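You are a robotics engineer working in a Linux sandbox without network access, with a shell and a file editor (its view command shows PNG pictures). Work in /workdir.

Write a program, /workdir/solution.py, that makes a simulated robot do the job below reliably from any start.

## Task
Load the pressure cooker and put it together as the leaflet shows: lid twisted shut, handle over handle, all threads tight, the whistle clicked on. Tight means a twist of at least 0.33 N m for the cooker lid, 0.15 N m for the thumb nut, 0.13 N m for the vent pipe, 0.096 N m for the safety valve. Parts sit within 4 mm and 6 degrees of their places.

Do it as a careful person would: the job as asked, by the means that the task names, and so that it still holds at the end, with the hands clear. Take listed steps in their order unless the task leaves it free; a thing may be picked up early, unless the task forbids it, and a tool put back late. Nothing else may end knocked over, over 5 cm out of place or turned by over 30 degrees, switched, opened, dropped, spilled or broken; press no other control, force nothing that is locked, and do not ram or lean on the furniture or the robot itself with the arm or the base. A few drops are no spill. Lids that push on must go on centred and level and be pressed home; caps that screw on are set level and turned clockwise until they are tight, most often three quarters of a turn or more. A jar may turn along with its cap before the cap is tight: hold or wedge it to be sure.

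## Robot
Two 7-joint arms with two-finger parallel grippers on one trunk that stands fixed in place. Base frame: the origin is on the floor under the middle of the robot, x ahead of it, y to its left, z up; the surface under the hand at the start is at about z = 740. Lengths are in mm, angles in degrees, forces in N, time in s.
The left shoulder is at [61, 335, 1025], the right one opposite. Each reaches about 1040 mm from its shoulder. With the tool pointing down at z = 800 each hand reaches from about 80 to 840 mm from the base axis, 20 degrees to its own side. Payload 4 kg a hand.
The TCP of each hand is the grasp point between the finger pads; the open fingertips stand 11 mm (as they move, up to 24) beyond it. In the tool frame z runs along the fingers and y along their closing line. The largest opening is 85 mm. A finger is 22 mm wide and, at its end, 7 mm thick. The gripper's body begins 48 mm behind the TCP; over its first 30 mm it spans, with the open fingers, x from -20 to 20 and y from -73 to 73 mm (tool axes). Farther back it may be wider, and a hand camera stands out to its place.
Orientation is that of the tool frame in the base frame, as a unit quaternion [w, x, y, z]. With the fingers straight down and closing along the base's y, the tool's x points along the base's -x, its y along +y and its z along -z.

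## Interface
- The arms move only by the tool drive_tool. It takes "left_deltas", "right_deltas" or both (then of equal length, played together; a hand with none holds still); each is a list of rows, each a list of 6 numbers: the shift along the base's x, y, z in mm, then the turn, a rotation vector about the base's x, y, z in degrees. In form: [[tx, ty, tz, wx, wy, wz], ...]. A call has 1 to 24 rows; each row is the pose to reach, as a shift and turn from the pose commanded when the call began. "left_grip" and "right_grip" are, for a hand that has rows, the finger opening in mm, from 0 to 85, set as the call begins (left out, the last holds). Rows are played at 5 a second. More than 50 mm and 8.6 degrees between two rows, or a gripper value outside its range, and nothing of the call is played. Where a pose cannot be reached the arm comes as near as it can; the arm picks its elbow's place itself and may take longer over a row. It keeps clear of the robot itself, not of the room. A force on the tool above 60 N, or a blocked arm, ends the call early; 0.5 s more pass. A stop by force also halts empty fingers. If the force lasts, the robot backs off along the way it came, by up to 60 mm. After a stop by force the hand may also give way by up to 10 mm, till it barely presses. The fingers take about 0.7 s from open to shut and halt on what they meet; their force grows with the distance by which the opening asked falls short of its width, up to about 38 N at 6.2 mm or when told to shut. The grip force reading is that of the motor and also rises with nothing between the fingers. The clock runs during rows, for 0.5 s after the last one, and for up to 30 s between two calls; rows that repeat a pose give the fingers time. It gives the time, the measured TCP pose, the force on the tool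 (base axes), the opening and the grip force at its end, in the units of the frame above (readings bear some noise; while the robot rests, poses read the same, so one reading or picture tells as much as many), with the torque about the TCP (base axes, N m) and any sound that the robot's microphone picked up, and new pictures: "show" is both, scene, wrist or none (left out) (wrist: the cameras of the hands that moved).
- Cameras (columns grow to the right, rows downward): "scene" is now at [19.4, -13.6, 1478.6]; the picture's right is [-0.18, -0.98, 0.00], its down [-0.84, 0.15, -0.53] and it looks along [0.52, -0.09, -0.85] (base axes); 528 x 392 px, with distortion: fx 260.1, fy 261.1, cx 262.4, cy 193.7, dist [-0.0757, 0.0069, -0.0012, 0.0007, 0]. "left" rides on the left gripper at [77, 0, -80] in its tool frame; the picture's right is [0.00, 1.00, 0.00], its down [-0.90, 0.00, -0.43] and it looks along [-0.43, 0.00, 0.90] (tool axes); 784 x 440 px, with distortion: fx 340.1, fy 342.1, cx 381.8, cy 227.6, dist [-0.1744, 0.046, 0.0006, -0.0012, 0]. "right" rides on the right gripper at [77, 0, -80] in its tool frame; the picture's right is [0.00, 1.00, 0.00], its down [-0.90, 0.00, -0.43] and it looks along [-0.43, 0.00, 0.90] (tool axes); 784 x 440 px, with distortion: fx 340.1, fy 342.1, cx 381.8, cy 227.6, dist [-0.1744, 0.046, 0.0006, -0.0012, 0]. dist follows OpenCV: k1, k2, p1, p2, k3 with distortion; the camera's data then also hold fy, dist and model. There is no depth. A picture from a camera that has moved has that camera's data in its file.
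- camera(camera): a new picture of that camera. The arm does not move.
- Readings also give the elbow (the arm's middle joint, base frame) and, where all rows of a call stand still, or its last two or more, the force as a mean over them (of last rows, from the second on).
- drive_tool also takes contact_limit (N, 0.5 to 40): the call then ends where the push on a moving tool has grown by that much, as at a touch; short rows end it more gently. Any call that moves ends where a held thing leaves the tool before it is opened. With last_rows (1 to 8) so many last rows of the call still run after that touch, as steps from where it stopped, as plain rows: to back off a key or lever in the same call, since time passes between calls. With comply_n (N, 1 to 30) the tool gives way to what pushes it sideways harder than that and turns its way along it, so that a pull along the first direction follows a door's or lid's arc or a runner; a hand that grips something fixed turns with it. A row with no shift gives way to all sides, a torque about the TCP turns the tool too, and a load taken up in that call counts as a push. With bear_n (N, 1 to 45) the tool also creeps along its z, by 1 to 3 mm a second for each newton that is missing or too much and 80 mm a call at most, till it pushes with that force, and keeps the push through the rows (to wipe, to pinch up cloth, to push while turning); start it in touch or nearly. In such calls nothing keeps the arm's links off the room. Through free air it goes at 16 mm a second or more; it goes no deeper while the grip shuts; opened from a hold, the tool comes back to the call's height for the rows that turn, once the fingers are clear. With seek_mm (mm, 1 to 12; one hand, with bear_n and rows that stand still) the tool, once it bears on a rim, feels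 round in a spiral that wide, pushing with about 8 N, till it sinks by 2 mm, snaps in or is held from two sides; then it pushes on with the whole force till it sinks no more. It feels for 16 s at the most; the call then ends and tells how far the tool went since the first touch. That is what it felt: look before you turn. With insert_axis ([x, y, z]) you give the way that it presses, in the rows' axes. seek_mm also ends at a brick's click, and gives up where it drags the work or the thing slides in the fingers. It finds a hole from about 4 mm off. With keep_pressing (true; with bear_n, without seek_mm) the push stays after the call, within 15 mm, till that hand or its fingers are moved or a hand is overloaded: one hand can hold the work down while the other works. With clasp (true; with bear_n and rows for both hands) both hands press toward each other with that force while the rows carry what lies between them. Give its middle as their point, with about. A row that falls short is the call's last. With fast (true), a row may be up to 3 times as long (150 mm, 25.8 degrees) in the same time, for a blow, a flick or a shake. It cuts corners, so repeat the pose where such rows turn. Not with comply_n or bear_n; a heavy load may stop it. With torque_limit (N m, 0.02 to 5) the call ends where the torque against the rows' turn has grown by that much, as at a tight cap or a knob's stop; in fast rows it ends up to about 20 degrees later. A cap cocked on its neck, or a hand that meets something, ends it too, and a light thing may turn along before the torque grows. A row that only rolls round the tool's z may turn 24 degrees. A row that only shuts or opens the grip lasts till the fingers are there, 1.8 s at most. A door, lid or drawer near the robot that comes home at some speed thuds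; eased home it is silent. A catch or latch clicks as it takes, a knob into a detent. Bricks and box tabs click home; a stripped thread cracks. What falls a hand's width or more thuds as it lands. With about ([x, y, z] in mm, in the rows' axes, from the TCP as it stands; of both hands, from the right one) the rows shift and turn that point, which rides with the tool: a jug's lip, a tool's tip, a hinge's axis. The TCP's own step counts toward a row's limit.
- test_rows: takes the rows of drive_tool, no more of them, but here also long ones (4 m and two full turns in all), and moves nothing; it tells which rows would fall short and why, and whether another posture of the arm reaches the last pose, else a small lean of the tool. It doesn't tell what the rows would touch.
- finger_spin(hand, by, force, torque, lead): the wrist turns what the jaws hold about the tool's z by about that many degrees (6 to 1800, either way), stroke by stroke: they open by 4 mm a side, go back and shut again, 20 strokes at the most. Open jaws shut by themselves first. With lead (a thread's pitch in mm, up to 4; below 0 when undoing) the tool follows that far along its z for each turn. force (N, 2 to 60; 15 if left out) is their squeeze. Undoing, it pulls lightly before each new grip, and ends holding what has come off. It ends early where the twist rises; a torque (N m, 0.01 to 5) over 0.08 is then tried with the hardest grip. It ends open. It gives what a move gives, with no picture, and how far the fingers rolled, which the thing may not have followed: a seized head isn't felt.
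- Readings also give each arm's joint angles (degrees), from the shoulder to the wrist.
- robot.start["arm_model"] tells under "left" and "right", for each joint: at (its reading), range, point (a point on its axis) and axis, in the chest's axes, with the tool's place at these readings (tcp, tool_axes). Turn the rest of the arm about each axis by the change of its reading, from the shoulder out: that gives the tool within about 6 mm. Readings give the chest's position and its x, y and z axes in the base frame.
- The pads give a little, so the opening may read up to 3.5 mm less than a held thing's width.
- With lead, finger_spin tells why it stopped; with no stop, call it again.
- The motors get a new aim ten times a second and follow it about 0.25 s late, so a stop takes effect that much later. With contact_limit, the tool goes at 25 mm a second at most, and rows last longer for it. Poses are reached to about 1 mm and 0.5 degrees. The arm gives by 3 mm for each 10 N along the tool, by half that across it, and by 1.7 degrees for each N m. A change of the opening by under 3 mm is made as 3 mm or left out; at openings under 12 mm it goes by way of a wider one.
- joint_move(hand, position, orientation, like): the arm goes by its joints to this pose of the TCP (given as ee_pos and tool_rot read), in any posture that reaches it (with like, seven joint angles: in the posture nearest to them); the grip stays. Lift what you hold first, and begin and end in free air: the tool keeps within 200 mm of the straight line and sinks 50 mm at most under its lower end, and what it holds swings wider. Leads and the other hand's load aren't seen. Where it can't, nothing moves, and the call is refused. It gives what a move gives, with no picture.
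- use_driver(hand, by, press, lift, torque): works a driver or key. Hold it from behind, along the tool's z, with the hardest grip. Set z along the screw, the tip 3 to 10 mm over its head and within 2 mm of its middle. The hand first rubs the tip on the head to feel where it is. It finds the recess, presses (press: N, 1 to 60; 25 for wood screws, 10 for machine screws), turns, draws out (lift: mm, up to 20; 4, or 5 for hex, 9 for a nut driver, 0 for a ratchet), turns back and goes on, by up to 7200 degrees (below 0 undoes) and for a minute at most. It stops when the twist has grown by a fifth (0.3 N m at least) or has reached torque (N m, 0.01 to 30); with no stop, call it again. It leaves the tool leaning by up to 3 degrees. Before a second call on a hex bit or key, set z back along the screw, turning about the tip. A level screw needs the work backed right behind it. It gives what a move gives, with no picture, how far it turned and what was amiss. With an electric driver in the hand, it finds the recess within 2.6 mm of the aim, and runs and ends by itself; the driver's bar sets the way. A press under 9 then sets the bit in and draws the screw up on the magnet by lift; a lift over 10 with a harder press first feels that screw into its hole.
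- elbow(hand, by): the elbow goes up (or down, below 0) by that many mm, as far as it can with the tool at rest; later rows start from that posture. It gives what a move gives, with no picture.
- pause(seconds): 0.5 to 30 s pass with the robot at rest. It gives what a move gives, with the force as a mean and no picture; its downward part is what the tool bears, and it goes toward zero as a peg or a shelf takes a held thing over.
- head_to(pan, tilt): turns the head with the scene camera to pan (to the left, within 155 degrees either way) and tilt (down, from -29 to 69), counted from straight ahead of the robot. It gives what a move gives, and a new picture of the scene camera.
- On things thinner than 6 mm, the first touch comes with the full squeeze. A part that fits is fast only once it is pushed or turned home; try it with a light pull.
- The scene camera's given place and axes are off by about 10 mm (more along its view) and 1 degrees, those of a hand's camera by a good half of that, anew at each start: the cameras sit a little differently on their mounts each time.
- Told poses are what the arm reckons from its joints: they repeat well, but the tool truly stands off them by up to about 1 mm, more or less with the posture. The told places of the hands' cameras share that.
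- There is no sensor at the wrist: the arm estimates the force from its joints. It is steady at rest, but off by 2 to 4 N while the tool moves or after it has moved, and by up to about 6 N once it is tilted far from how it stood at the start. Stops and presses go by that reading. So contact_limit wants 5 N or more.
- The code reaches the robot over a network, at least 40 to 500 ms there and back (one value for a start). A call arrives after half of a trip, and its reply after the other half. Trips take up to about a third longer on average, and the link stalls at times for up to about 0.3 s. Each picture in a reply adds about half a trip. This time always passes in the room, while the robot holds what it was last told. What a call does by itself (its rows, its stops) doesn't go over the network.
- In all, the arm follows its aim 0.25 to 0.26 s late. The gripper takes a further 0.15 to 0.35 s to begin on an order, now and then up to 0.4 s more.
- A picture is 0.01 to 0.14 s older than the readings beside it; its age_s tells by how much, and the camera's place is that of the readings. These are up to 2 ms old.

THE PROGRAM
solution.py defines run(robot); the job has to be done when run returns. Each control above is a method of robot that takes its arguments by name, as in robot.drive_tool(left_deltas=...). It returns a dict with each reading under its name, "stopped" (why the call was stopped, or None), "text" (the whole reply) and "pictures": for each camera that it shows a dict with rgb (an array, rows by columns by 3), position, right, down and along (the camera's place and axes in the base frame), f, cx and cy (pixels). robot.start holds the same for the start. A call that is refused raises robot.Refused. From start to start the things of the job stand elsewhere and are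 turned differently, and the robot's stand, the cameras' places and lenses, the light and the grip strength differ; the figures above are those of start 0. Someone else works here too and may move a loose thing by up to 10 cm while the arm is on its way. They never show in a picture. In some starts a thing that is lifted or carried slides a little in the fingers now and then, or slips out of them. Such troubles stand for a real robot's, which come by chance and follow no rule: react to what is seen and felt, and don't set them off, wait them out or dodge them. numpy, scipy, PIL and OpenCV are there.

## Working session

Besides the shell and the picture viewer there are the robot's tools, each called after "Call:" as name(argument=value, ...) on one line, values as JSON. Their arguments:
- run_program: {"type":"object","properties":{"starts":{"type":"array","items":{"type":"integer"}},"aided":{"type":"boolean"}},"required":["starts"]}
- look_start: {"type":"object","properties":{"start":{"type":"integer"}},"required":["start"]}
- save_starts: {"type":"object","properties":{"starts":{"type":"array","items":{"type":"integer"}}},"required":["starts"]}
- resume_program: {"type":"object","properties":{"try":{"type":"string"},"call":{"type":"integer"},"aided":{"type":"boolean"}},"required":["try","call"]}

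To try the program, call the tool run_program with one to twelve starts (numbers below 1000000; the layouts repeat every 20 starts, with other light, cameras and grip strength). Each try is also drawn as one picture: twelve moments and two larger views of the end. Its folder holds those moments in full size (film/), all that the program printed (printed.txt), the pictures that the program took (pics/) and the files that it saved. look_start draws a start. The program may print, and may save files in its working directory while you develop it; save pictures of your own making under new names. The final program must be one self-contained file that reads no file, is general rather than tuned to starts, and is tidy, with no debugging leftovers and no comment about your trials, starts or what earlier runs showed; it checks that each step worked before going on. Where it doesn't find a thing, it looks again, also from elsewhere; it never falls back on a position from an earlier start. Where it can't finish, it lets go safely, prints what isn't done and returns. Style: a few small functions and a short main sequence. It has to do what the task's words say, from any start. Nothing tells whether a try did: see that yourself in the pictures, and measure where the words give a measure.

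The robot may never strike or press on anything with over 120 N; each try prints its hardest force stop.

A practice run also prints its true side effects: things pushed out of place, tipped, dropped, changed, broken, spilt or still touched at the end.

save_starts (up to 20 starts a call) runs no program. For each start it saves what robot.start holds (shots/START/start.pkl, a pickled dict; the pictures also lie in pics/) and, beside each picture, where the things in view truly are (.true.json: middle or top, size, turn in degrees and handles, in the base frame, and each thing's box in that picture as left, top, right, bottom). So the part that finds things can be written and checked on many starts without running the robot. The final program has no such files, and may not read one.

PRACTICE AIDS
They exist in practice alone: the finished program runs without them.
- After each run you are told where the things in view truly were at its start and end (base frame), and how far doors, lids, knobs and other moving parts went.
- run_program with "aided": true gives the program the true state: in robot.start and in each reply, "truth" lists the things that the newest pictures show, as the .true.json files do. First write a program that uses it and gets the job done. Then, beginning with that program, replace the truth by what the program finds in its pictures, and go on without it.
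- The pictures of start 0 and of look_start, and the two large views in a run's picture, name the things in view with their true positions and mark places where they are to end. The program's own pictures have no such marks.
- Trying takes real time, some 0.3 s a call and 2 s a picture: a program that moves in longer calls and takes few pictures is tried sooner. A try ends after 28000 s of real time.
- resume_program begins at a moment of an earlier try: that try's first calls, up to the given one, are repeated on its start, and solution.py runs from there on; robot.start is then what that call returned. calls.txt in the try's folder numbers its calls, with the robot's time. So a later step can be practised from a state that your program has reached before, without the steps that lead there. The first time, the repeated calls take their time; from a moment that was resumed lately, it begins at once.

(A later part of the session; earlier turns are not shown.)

View /workdir/pics/a.png

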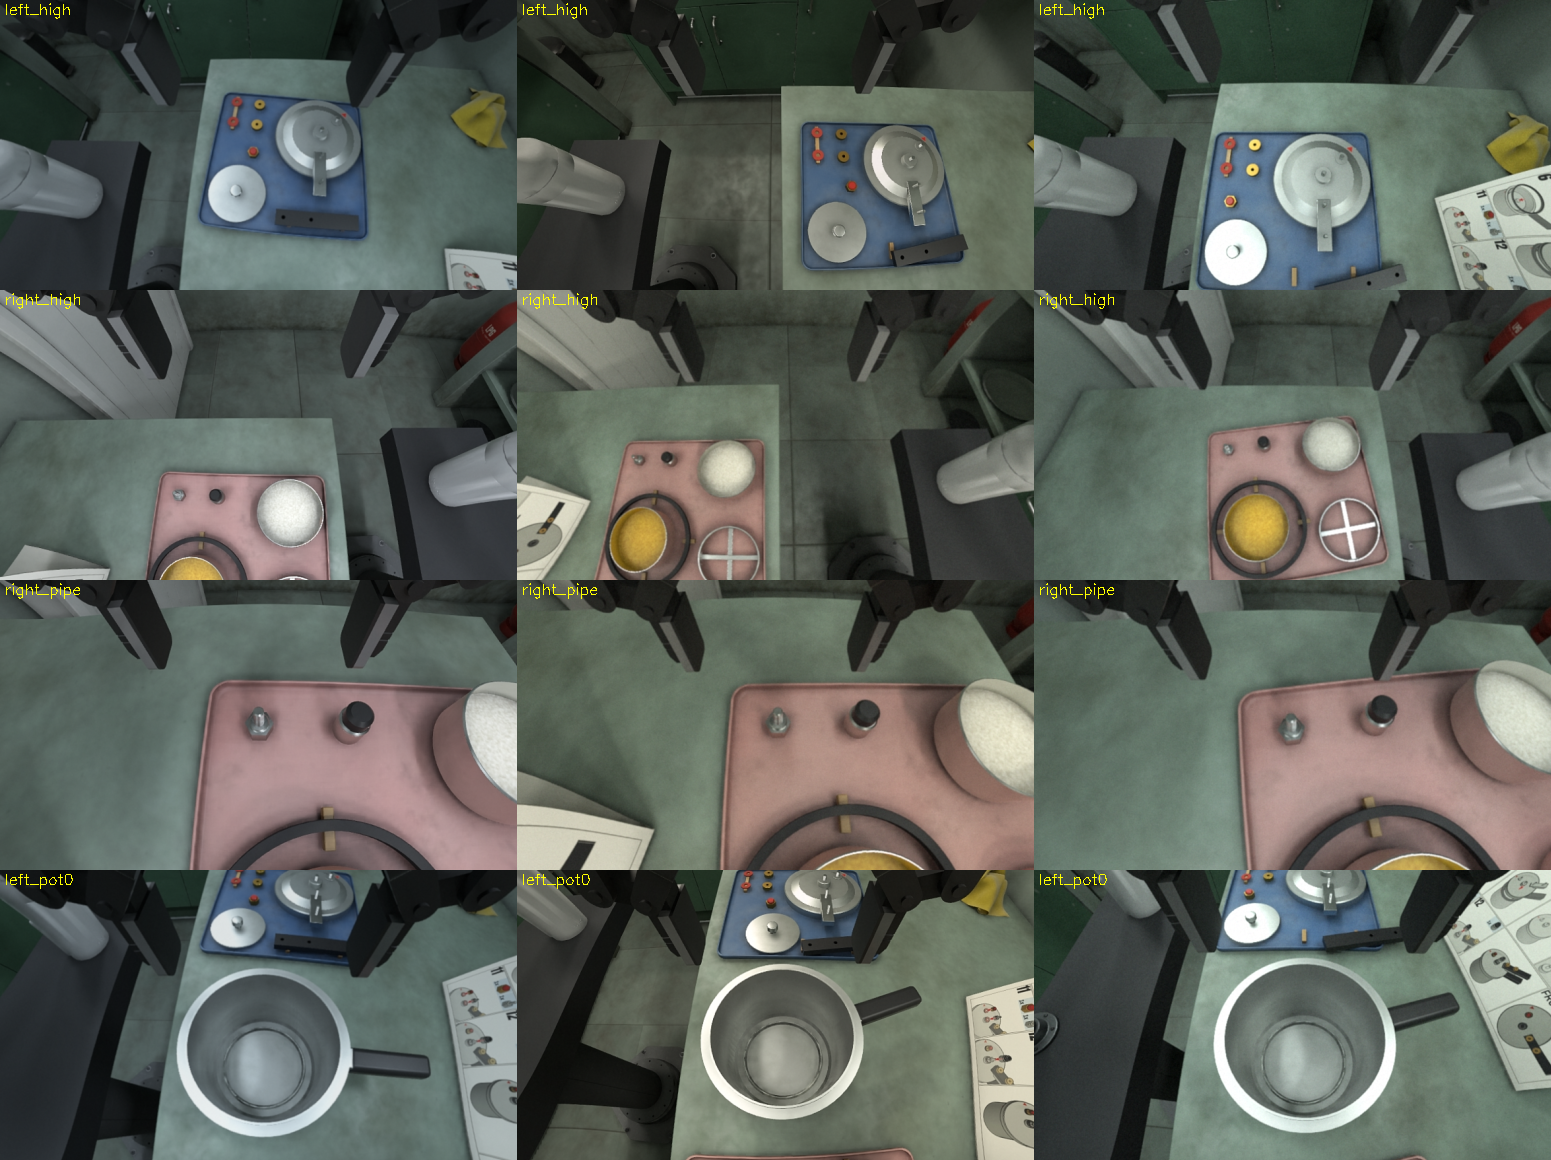

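```bash
cd /workdir; ls dev; cat dev/arm0.py; cat dev/dbg.py; cat dev/mk.sh
```

```text
arm0.py
base.py
c1.py
dbg.py
e1.py
e2.py
e3.py
e4.py
e5.py
e6.py
lay.py
m1.py
m2.py
m3.py
m4.py
m5.py
m6.py
mk.sh
mont.py
mount_left0.pkl
mount_left18.pkl
mount_left19.pkl
mount_left6.pkl
mount_left7.pkl
mount_right0.pkl
mount_right19.pkl
mount_right6.pkl
t1.py
t2.py
t3.py
t4.py
t5.py
t6.py
v0.py
import numpy as np, cv2, pickle
from scipy.spatial.transform import Rotation
np.set_printoptions(precision=1, suppress=True, linewidth=200)

UP = np.array([0., 0., 1.])
DOWN = np.diag([-1., 1., -1.])

def turn(*degrees):
    return Rotation.from_rotvec(degrees, degrees=True).as_matrix()
def rotvec(R):
    return Rotation.from_matrix(R).as_rotvec(degrees=True)
def heading(v):
    return np.degrees(np.arctan2(v[1], v[0]))
def toward(angle):
    return turn(0, 0, angle)[:, 0]
def wrap(angle, period=360):
    return (angle + period / 2) % period - period / 2
def at_height(p, z):
    return np.array([p[0], p[1], z], float)
def down(yaw, pitch=0., roll=0.):
    return turn(0, 0, yaw) @ turn(0, -pitch, 0) @ turn(roll, 0, 0) @ DOWN
def split(R):
    axis = np.cross(-UP, R[:, 2])
    lean = axis / (np.linalg.norm(axis) + 1e-12) * np.degrees(np.arccos(np.clip(-R[2, 2], -1, 1)))
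    return lean, heading(-turn(*lean).T @ R[:, 0])

class Arm:
    def __init__(self, robot, name):
        self.robot, self.name = robot, name
        self.side = 1 if name == 'left' else -1
        self.shoulder = np.array([61., 335. * self.side, 1025.])
        self.read(robot.start)
        self.aim = self.p, self.R
    def read(self, reply):
        get = lambda key: np.array(reply[f'{self.name}_{key}'], float)
        self.reply, self.p, self.force, self.torque = reply, get('ee_pos'), get('contact_force'), get('torque')
        self.R = Rotation.from_quat(np.roll(get('tool_rot'), -1)).as_matrix()
        self.width, self.joints = float(get('gripper_width')), get('joint angles')
        return reply
    def wrist(self, p, yaw):
        return (yaw - heading(p - self.shoulder)) % 360
    def drive(self, poses, grip=None, **options):
        p0, R0 = self.aim
        options[self.name + '_deltas'] = [np.r_[p - p0, rotvec(R @ R0.T)].tolist() for p, R in poses]
        if grip is not None:
            options[self.name + '_grip'] = float(grip)
        reply = self.read(self.robot.drive_tool(**options))
        cut = bool(reply['stopped']) or 'short by' in reply['text'] or 'commanded pose' in reply['text'] or 'bear_n' in options
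        self.aim = (self.p, self.R) if cut else poses[-1]
        return not cut
    def move(self, p=None, R=None, grip=None, step=45., swing=8., hold=0, **options):
        p0, R0 = self.aim
        p, R = p0 if p is None else np.array(p, float), R0 if R is None else R
        (lean0, yaw0), (lean1, yaw1) = split(R0), split(R)
        spin = wrap(yaw1 - yaw0)
        roll = self.joints[6] - self.side * (spin - wrap(heading(p - self.shoulder) - heading(p0 - self.shoulder)))
        if abs(roll) > 180:
            spin += 360 * self.side * np.sign(roll)
        n = int(max(1, np.ceil(np.linalg.norm(p - p0) / step), np.ceil(np.hypot(spin, np.linalg.norm(lean1 - lean0)) / swing)))
        path = [(p0 + t * (p - p0), turn(*(lean0 + t * (lean1 - lean0))) @ down(yaw0 + t * spin)) for t in np.arange(1, n + 1) / n]
        path += path[-1:] * hold
        return all(self.drive(path[i:i + 20], grip, **options) for i in range(0, len(path), 20))
    def shift(self, d, **options):
        return self.move(self.aim[0] + d, **options)
    def grip(self, width):
        self.move(grip=width)
        return self.width
    def home(self):
        p, R = [430., 330. * self.side, 1080.], down(90 * self.side)
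        if self.joints[6] < 0:
            like = [0, 12, 0, 85, 0, 85, 90] if self.side > 0 else [-35, 16, -47, 84, 11, 86, 78]
            self.read(self.robot.joint_move(hand=self.name, position=p, orientation=np.roll(Rotation.from_matrix(R).as_quat(), 1).tolist(), like=like))
            self.aim = self.p, self.R
        self.move(p, R)

STD = ('clock', 'left_', 'right_', 'chest', 'head', 'left joints', 'right joints')
class Spy:
    def __init__(s, robot):
        s._r, s.start, s.Refused, s.n = robot, robot.start, robot.Refused, 0
        s.log = open('log.txt', 'w'); s.last = robot.start
    def __getattr__(s, name):
        def f(**kw):
            r = getattr(s._r, name)(**kw); s.n += 1
            if 'left_ee_pos' in r: s.last = r
            s.log.write(f'#{s.n} {name} { {k: (np.round(v[-1], 1).tolist(), len(v)) if "deltas" in k else v for k, v in kw.items()} }\n{r["text"]}\n'); s.log.flush()
            extra = [l for l in r['text'].split('\n') if l and not l.startswith(STD)]
            if extra and name not in ('camera', 'finger_spin') and 'torque_limit' not in kw or 'heard' in r['text']: print(f'  #{s.n} {name}:', ' | '.join(extra).replace('the commanded pose now lies on the row\'s line, as far along as the tool got', 'ONLINE').replace('the force on the tool changed by as much as was asked', 'TOUCH').replace('the commanded pose is now the measured one', 'SYNC'))
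            return r
        return f
def st(a, tag=''):
    print(f'#{a.robot.n} {tag}', a.name[0], 'p', a.p, 'yaw %.1f' % split(a.R)[1], 'F', a.force, 'T', [float(x) for x in a.torque], 'w', a.width, 'j7', a.joints[6])
def truth(robot, name, cam='scene', save=None, every=False):
    r = robot.camera(camera=cam)
    if save: pickle.dump((r['pictures'][cam], r['truth']), open(save + '.pkl', 'wb'))
    out = []
    for t in r['truth']:
        if t['name'] in name.split(','):
            print('   TRUE', t['name'], t['centre'], t['yaw'], t['tilt'], t['foot_top_z']); out.append(t)
    return out if every else (np.array(out[0]['centre']), out[0]['yaw']) if out else None
def pot(robot, cam='scene'):
    c, yaw = truth(robot, 'pressure cooker', cam)
    return at_height(c - 53.5 * toward(yaw + 90), 870), yaw + 90
def shot(a, name):
    r = a.robot.camera(camera=a.name); pic = r['pictures'][a.name]
    pic['tcp'] = (a.p, a.R); pic['width'] = a.width
    pickle.dump((pic, r.get('truth')), open(name + '.pkl', 'wb'))
def peek(a, target, dist, yaw, tilt, name):
    R = down(yaw, tilt - 25.5)
    c = np.array(target, float) - dist * (R @ [-0.43, 0, 0.903])
    a.move(c - R @ [77, 0, -80], R); shot(a, name)
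#!/bin/bash
cat "$@" > /workdir/solution.py
```

```bash
cd /workdir/dev; cat v0.py; cat m2.py; cat m3.py; cat m6.py
```

```text
from base import *
from scipy.optimize import least_squares
np.set_printoptions(precision=2, suppress=True, linewidth=200)

def ring(r, z, side=0, at=(0, 0)):
    a = np.linspace(0, 2 * np.pi, int(16 + r), endpoint=False)
    c, s, o = np.cos(a), np.sin(a), 0 * a
    return np.c_[r * c + at[0], r * s + at[1], o + z, -s, c, o, side * c, side * s, o]
def drum(r, z0, z1, at=(0, 0)):
    return np.r_[ring(r, z1, -1, at), ring(r, z0, 1, at)]
def line(a, b, face=(0, 0, 0)):
    a, b = np.array(a, float), np.array(b, float)
    L = np.linalg.norm(b - a); n = max(4, int(L / 4))
    t = (np.arange(n)[:, None] + .5) / n
    return np.c_[a + t * (b - a), np.tile((b - a) / L, (n, 1)), np.tile(face, (n, 1))]
def poseR(x):
    return rv([x[3], x[4], 0]) @ rv([0, 0, x[5]])

class View:
    def __init__(s, pic, src='cam'):
        s.pic = pic
        s.img = cv2.GaussianBlur(np.sqrt(pic['rgb'].astype(np.float32) / 255), (0, 0), .7)
        s.R0, s.p0 = Rot.from_matrix(camR(pic)).as_matrix(), np.array(pic['position'], float)
        M = rv([0, -25.5, 0]) @ np.array([[0, -1, 0], [1, 0, 0], [0, 0, 1.]])
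        if src != 'cam':
            p, R = pic[src]
            s.R0, s.p0 = R @ M, p + R @ [77, 0, -80]
        s.mount(np.zeros(6))
        s.free = np.ones(s.img.shape[:2], np.uint8)
        w = pic.get('width', 85) / 2; tip = 24 - 13 * (w / 42.5) ** 2.3
        for sg in (-1, 1):
            for box in ([(x, sg * y, z) for x in (-14, 14) for y in (w - 3, w + 10) for z in (tip + 3, tip - 42)],
                        [(x, sg * y, z) for x in (-20, 20) for y, z in ((w - 3, tip - 36), (w + 28, tip - 36), (5, -55), (75, -55))]):
                c = (np.array(box, float) - [77, 0, -80]) @ M
                uv = c[:, :2] / c[:, 2:]; uv = uv * (1 - .12 * np.minimum((uv ** 2).sum(1, keepdims=True), 1.5)) * pic['f'] + [pic['cx'], pic['cy']]
                cv2.fillConvexPoly(s.free, cv2.convexHull(uv.astype(np.int32)), 0)
    def mount(s, m):
        s.R, s.p = s.R0 @ rv(m[3:]), s.p0 + s.R0 @ m[:3]
    def px(s, X):
        c = (X - s.p) @ s.R; p = s.pic
        x, y = c[..., 0] / c[..., 2], c[..., 1] / c[..., 2]
        k1, k2, p1, p2, k3 = p['dist']
        r = x * x + y * y
        g = 1 + r * (k1 + r * (k2 + r * k3))
        return np.stack([p['f'] * (x * g + 2 * p1 * x * y + p2 * (r + 2 * x * x)) + p['cx'],
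                         p['fy'] * (y * g + p1 * (r + 2 * y * y) + 2 * p2 * x * y) + p['cy']], -1)
    def at(s, uv, img=None, inter=cv2.INTER_LINEAR):
        return cv2.remap(s.img if img is None else img, uv.astype(np.float32), None, inter)
    def seen(s, model, x):
        R = poseR(x); P = model[:, :3] @ R.T + x[:3]
        uv = s.px(P); t = s.px(P + .1 * model[:, 3:6] @ R.T) - uv
        n = t[:, ::-1] * [1, -1] / np.linalg.norm(t, axis=1, keepdims=True)
        ok = (((s.p - P) * (model[:, 6:9] @ R.T)).sum(1) >= 0) & (uv > 8).all(1) & (uv < np.array(s.img.shape[1::-1]) - 8).all(1) & ((P - s.p) @ s.R[:, 2] > 20)
        ok &= s.at(uv[None], s.free, cv2.INTER_NEAREST)[0] > 0
        return ok, uv, n
    def edges(s, model, x, reach):
        ok, uv, n = s.seen(model, x)
        i = np.flatnonzero(ok)
        if not len(i): return i, uv[i], n[i], np.zeros(0)
        uv, n = uv[i], n[i]
        d = np.arange(-reach - 1, reach + 1.01, .5)
        prof = sum(s.at(uv[:, None] + d[None, :, None] * n[:, None] + k * (n[:, ::-1] * [1, -1])[:, None], inter=cv2.INTER_CUBIC) for k in (-1.5, 0, 1.5)) / 3
        g = np.linalg.norm(prof[:, 2:] - prof[:, :-2], axis=2); d = d[1:-1]
        peak = (g[:, 1:-1] >= g[:, :-2]) & (g[:, 1:-1] >= g[:, 2:])
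        sc = g[:, 1:-1] * peak * np.exp(-.7 * (d[1:-1] / reach) ** 2)
        k = sc.argmax(1) + 1; j = np.arange(len(k))
        a, b, c = g[j, k - 1], g[j, k], g[j, k + 1]
        off = d[k] + .25 * np.clip((a - c) / np.minimum(a - 2 * b + c, -1e-6), -1, 1)
        return i, uv + off[:, None] * n, n, np.clip(b / .04 - .25, 0, 1) * (sc.max(1) > 0)

def fit(models, X, sig, views, reaches=(8, 4, 2, 2), mount=None, msig=(6, 6, 6, .7, .7, .7)):
    X0 = np.array(X, float); X = X0.copy(); sig = np.array(sig, float) * np.ones_like(X0)
    fr = sig > 0; nm = 0 if mount is None else 6
    z = np.r_[X[fr], [] if mount is None else mount]
    def put(z):
        X[fr] = z[:len(z) - nm]
        if nm:
            for v in views: v.mount(z[-6:])
    for reach in reaches:
        put(z)
        E = [(v, k, *v.edges(m, X[k], reach)) for v in views for k, m in enumerate(models)]
        def raw(z):
            put(z); Rs = [poseR(x) for x in X]
            return [((v.px(models[k][i, :3] @ Rs[k].T + X[k, :3]) - uv) * n).sum(1) for v, k, i, uv, n, w in E]
        W = np.concatenate([e[-1] for e in E]); c = reach / 4
        def res(z):
            r = np.concatenate(raw(z))
            return np.r_[W * np.sign(r) * c * np.sqrt(np.log1p((r / c) ** 2)), (X - X0)[fr] / sig[fr], z[len(z) - nm:] / msig[:nm]]
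        z = least_squares(res, z, max_nfev=12, x_scale='jac').x
    r = raw(z)
    q = np.array([[(w * (abs(e) < 1)).sum(), len(e), np.median(abs(e)) if len(e) else 0] for e, (*_, w) in zip(r, E)]).reshape(len(views), len(models), 3)
    return X.copy(), z[len(z) - nm:], q

def draw(v, models, X, sc=2, im=None):
    if im is None: im = cv2.resize(v.pic['rgb'][..., ::-1], None, fx=sc, fy=sc, interpolation=cv2.INTER_CUBIC)
    for m, x in zip(models, X):
        ok, uv, n = v.seen(m, np.array(x, float))
        for p in (uv[ok] + .5) * sc - .5: cv2.circle(im, tuple(np.round(p * 16).astype(int)), 12, (0, 255, 0), -1, cv2.LINE_AA, 4)
    return im
def load(s, n, src='cam', run='007'):
    p, t = pickle.load(open(f'/workdir/runs/{run}_start{s}/{n}.pkl', 'rb'))
    return View(p, src), t

def pan(robot, L, R, name, z, tilt, top=42, deep=12, guide=25):
    R.move([430, -330, 1000], down(-90))
    c, yaw = truth(robot, name, 'right')
    T = down(-90 + wrap(yaw + 45 + 90, 90) if top < 20 else -90)
    g = at_height(c - 53.5 * T[:, 1], 744 + top - deep + 24)
    R.move(at_height(g, 850), T, grip=20)
    R.move(g, step=20); R.grip(0); st(R, 'gripped')
    off = T.T @ (at_height(c, 744) - g)
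    assert R.move(at_height(g, 960), step=25)
    P, a = pot(robot)
    T = down(-90)
    R.move(at_height(P, 905) - T @ off, T, step=30)
    P, a = pot(robot, 'right')
    R.move(at_height(P, 876) - T @ off - (top - deep) * UP, T, step=20)
    far = at_height(P, z) + 51 * T[:, 1]
    lean = lambda t: turn(*(t * np.cross(UP, T[:, 1]))) @ T
    p = far - lean(tilt) @ (off + [0, 51, 0])
    R.move(p + 10 * UP, lean(tilt), step=10, swing=3, contact_limit=8); st(R, 'tilted')
    R.shift(-14 * UP, step=2, contact_limit=5); st(R, 'touch'); print('   dz', R.p[2] - p[2])
    truth(robot, name + ',pressure cooker', 'right', name[:3] + '_down')
    R.shift(3 * T[:, 1], grip=13, hold=2); st(R, 'opened')
    truth(robot, name, 'right', name[:3] + '_rel')
    if guide:
        for k in (.33, .67, 1):
            H = lean(tilt + k * (guide - tilt))
            edge = far + lean(tilt * (1 - k)) @ [0, -51 - 55.5, -top]
            R.move(edge - H @ [0, -6.5, 16], H, step=4, swing=2, contact_limit=8); st(R, 'guide')
            truth(robot, name, 'right', name[:3] + '_g%d' % (k * 3.1))
    R.shift(-30 * R.R[:, 2], step=15)
    R.move(at_height(P, 960), T)
    truth(robot, name + ',pressure cooker,ring trivet', 'right', name[:3] + '_in')

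def cover(robot, L, R):
    R.home()
    c, _ = truth(robot, 'pan cover')
    T = down(90)
    L.move(at_height(c, 880), T, grip=40)
    c, _ = truth(robot, 'pan cover', 'left')
    g = at_height(c, 744 + 13 + 23)
    L.move(g, step=25); L.grip(0); st(L, 'gripped')
    L.move(at_height(g, 950), step=25)
    P, a = pot(robot)
    L.move(at_height(P, 950))
    P, a = pot(robot, 'left')
    L.move(at_height(P, 880))
    L.shift(-20 * UP, step=2, contact_limit=5); st(L, 'touch')
    L.grip(32); L.shift(80 * UP)
    truth(robot, 'pan cover', 'left', 'cover_in')
    L.home()

def gasket(robot, L, R):
    c, yaw = truth(robot, 'gasket')
    T = down(-90 + wrap(yaw + 45 + 90, 90))
    g = at_height(c - 82.6 * T[:, 1], 776)
    R.move(at_height(g, 850), T, grip=24)
    R.move(g, step=20); R.grip(0); st(R, 'gripped')
    off = T.T @ (at_height(c, 752) - g)
    R.move(at_height(g, 930), step=25)
    P, a = pot(robot)
    T = down(-90)
    R.move(at_height(P, 880) - T @ off, T, step=30)
    R.shift(-20 * UP, step=3, contact_limit=5); st(R, 'touch')
    R.grip(18); R.shift(80 * UP)
    truth(robot, 'gasket,pressure cooker', 'right', 'gasket_in')
    R.home()

def lidpose(robot, cam='scene', save=None):
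    c, yaw = truth(robot, 'cooker lid', cam, save)
    return c - 18 * toward(yaw + 90), yaw + 90

def lid(robot, L, R):
    c, b = lidpose(robot)
    P, a = pot(robot)
    spin = wrap(a + 47 - b)
    yaw = 90 + wrap(b, 180) - 180 * (spin > 0) * 0
    yaw = b + 90
    print('yaws', yaw, yaw + spin)
    yaw = 40
    g = at_height(c, 796)
    L.move(at_height(g, 880), down(yaw), grip=44)
    L.move(g, step=25); L.grip(0); st(L, 'gripped')
    L.move(at_height(g, 960), step=25, hold=3); st(L, 'lifted')
    lidpose(robot, 'left', 'lid_held')
    L.move(at_height(P, 960), down(yaw + spin), step=30)
    P, a = pot(robot, 'left')
    lidpose(robot, 'left', 'lid_over')
    L.move(at_height(P, 930))
    L.shift(-40 * UP, step=3, contact_limit=6); st(L, 'touch')
    lidpose(robot, 'left', 'lid_on')

def run(robot):
    robot = Spy(robot)
    L, R = Arm(robot, 'left'), Arm(robot, 'right')
    L.home(); R.home()
    pan(robot, L, R, 'ring trivet', 744, 21, 16, 10, 0)
    pan(robot, L, R, 'dal pan', 756, 13)
    pan(robot, L, R, 'rice pan', 794, 2, guide=0)
    cover(robot, L, R)
    gasket(robot, L, R)
    lid(robot, L, R)
def lidpose(robot, cam='scene', save=None):
    c, yaw = truth(robot, 'cooker lid', cam, save)
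    return at_height(c - 18 * toward(yaw + 90), 856.7), yaw + 90
def settle(a, p, R):
    a.move(p, R)
    for i in range(3):
        e = p - a.p
        if np.linalg.norm(e[:2]) < .2: break
        a.shift(e)
    st(a, 'settled %d' % i)
def handle(robot, L):
    L.shift(60 * UP)
    c, yaw = truth(robot, 'lid handle')
    T = down(yaw + 270, 8)
    print(T[:, 0])
    g = c - 37 * T[:, 0] - (23 - 3.5) * T[:, 2]
    L.move(at_height(g, 1000) - [40, 0, 0], T, grip=45)
    L.move(g - 60 * T[:, 2]); shot(L, 'handle_above')
    L.move(g, contact_limit=6); L.grip(0); st(L, 'gripped'); shot(L, 'handle_grip')
    L.move(at_height(g, 980)); shot(L, 'handle_held')
    P, b = lidpose(robot)
    T = down(b + 180)
    L.move(P + 79 * toward(b) + 110 * UP, T); shot(L, 'handle_over')
    truth(robot, 'lid handle', 'left')
    seat = P + 79 * toward(b) + (30.5 + 6 + 19.5) * UP
    settle(L, seat + 26 * UP, T); shot(L, 'handle_near')
    truth(robot, 'lid handle', 'left')
    L.move(seat - 3 * UP, step=2, contact_limit=6); st(L, 'touch'); print('  above seat', L.p[2] - seat[2]); shot(L, 'handle_touch')
    if L.p[2] - seat[2] > 4:
        L.move(hold=4, bear_n=12, seek_mm=4); st(L, 'seek'); print('  above seat', L.p[2] - seat[2]); shot(L, 'handle_seek')
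    L.grip(42); L.shift(60 * UP)
    truth(robot, 'lid handle,cooker lid', 'left', 'handle_on')
def run(robot):
    robot = Spy(robot)
    L, R = Arm(robot, 'left'), Arm(robot, 'right')
    rows = [[0, 0, 0, 0, 0, -10 * i] for i in range(1, 25)]
    robot.test_rows(left_deltas=rows)
    robot.test_rows(left_deltas=[[0, 0, 0, 0, 0, 10 * i] for i in range(1, 25)])
    st(L); print(L.wrist(L.p, split(L.R)[1]))
    handle(robot, L)
def lidpose(robot, cam='scene', save=None):
    c, yaw = truth(robot, 'cooker lid', cam, save)
    return at_height(c - 18 * toward(yaw + 90), 856.7), yaw + 90
def settle(a, p, R):
    a.move(p, R)
    for i in range(3):
        e = p - a.p
        if np.linalg.norm(e[:2]) < .25: break
        a.shift(e)
def spin(a, **kw):
    a.read(a.robot.finger_spin(hand=a.name, **kw)); a.aim = a.p, a.R; st(a, 'spun')
def small(robot, a, name, z0, tip, seat, top, torque=None, hexa=False, k=0, gw=0):
    a.move([400, 300 * a.side, 980], down(90 * a.side))
    ts = [t for t in robot.camera(camera=a.name)['truth'] if t['name'] == name and t['centre'][2] < 800]
    c, yaw = np.array(ts[0]['centre']), ts[0]['yaw']
    T = down(90 * a.side + (wrap(yaw + 90 - 90 * a.side, 60) if hexa else 0))
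    if 'washer' in name: T = down(yaw + 180)
    h = tip + 23.3
    g = at_height(c, z0 + h)
    a.move(g + 40 * UP, T, grip=38); a.move(g, step=15); a.grip(gw); st(a, name)
    a.move(at_height(g, 980), step=30)
    T = down(90 * a.side)
    a.move(at_height(seat, 980), T)
    settle(a, at_height(seat, top + 3 + h), T); shot(a, name[:5] + '%d_over' % k)
    a.move(seat + (h - 3) * UP, step=1.5, contact_limit=6); print('  above seat', a.p[2] - h - seat[2]); shot(a, name[:5] + '%d_touch' % k)
    if 'whistle' in name:
        for i in range(9):
            a.shift(-2 * UP, hold=2); st(a); truth(robot, name, a.name)
            if a.force[2] > 45: break
    if torque:
        def tv():
            t = {t['name']: t for t in robot.camera(camera=a.name)['truth'] if t['centre'][2] > 800}
            return [t[n]['yaw'] for n in (name, 'cooker lid', 'pressure cooker')], t[name]['foot_top_z'][0]
        def sp(**kw):
            t0 = a.reply['clock']; r = a.read(robot.finger_spin(hand=a.name, **kw)); a.aim = a.p, a.R
            print(kw['force'], kw['torque'], 'rolled', r['fingers rolled'], r['strokes'], (r['stopped'] or '')[-22:], 'yaw %.0f' % split(a.R)[1], *tv(), 't%.0f' % (r['clock'] - t0))
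            return r['stopped']
        for i in range(5):
            if sp(by=1800, force=10, torque=.06, lead=1.25): break
        a.move(R=turn(0, 0, 120 * (a.joints[6] * a.side > 30)) @ a.aim[1])
        for T in (.1, .15, .2, .3, .45):
            for i in range(4):
                if sp(by=12, force=60, torque=T, lead=1.25): break
    a.grip(38); a.shift(50 * UP)
    for t in robot.camera(camera=a.name)['truth']:
        if t['name'] == name and t['centre'][2] > 800: print('   TRUE', t['name'], t['centre'], t['yaw'], t['tilt'], t['foot_top_z'])
    shot(a, name[:5] + '%d_on' % k)
def run(robot):
    robot = Spy(robot)
    L, R = Arm(robot, 'left'), Arm(robot, 'right')
    P, b = np.array([409.6, -90.7, 856.7]), -13.3
    at = lambda x, y, z: P + turn(0, 0, b) @ [x, y, z]
    print(at(54, 0, 42.5), at(104, 0, 42.5), at(-35, 35, 28.5))
    small(robot, L, 'fibre washer', 752, -.5, at(0, 0, 39), P[2] + 51.5)
    L.home()
    small(robot, R, 'vent pipe', 744, 3, at(0, 0, 41.5), P[2] + 51.5, .19, True)
    R.home()
    small(robot, L, 'thumb nut', 744, 3, at(104, 0, 42.5), P[2] + 52.5, .22, k=1)
```

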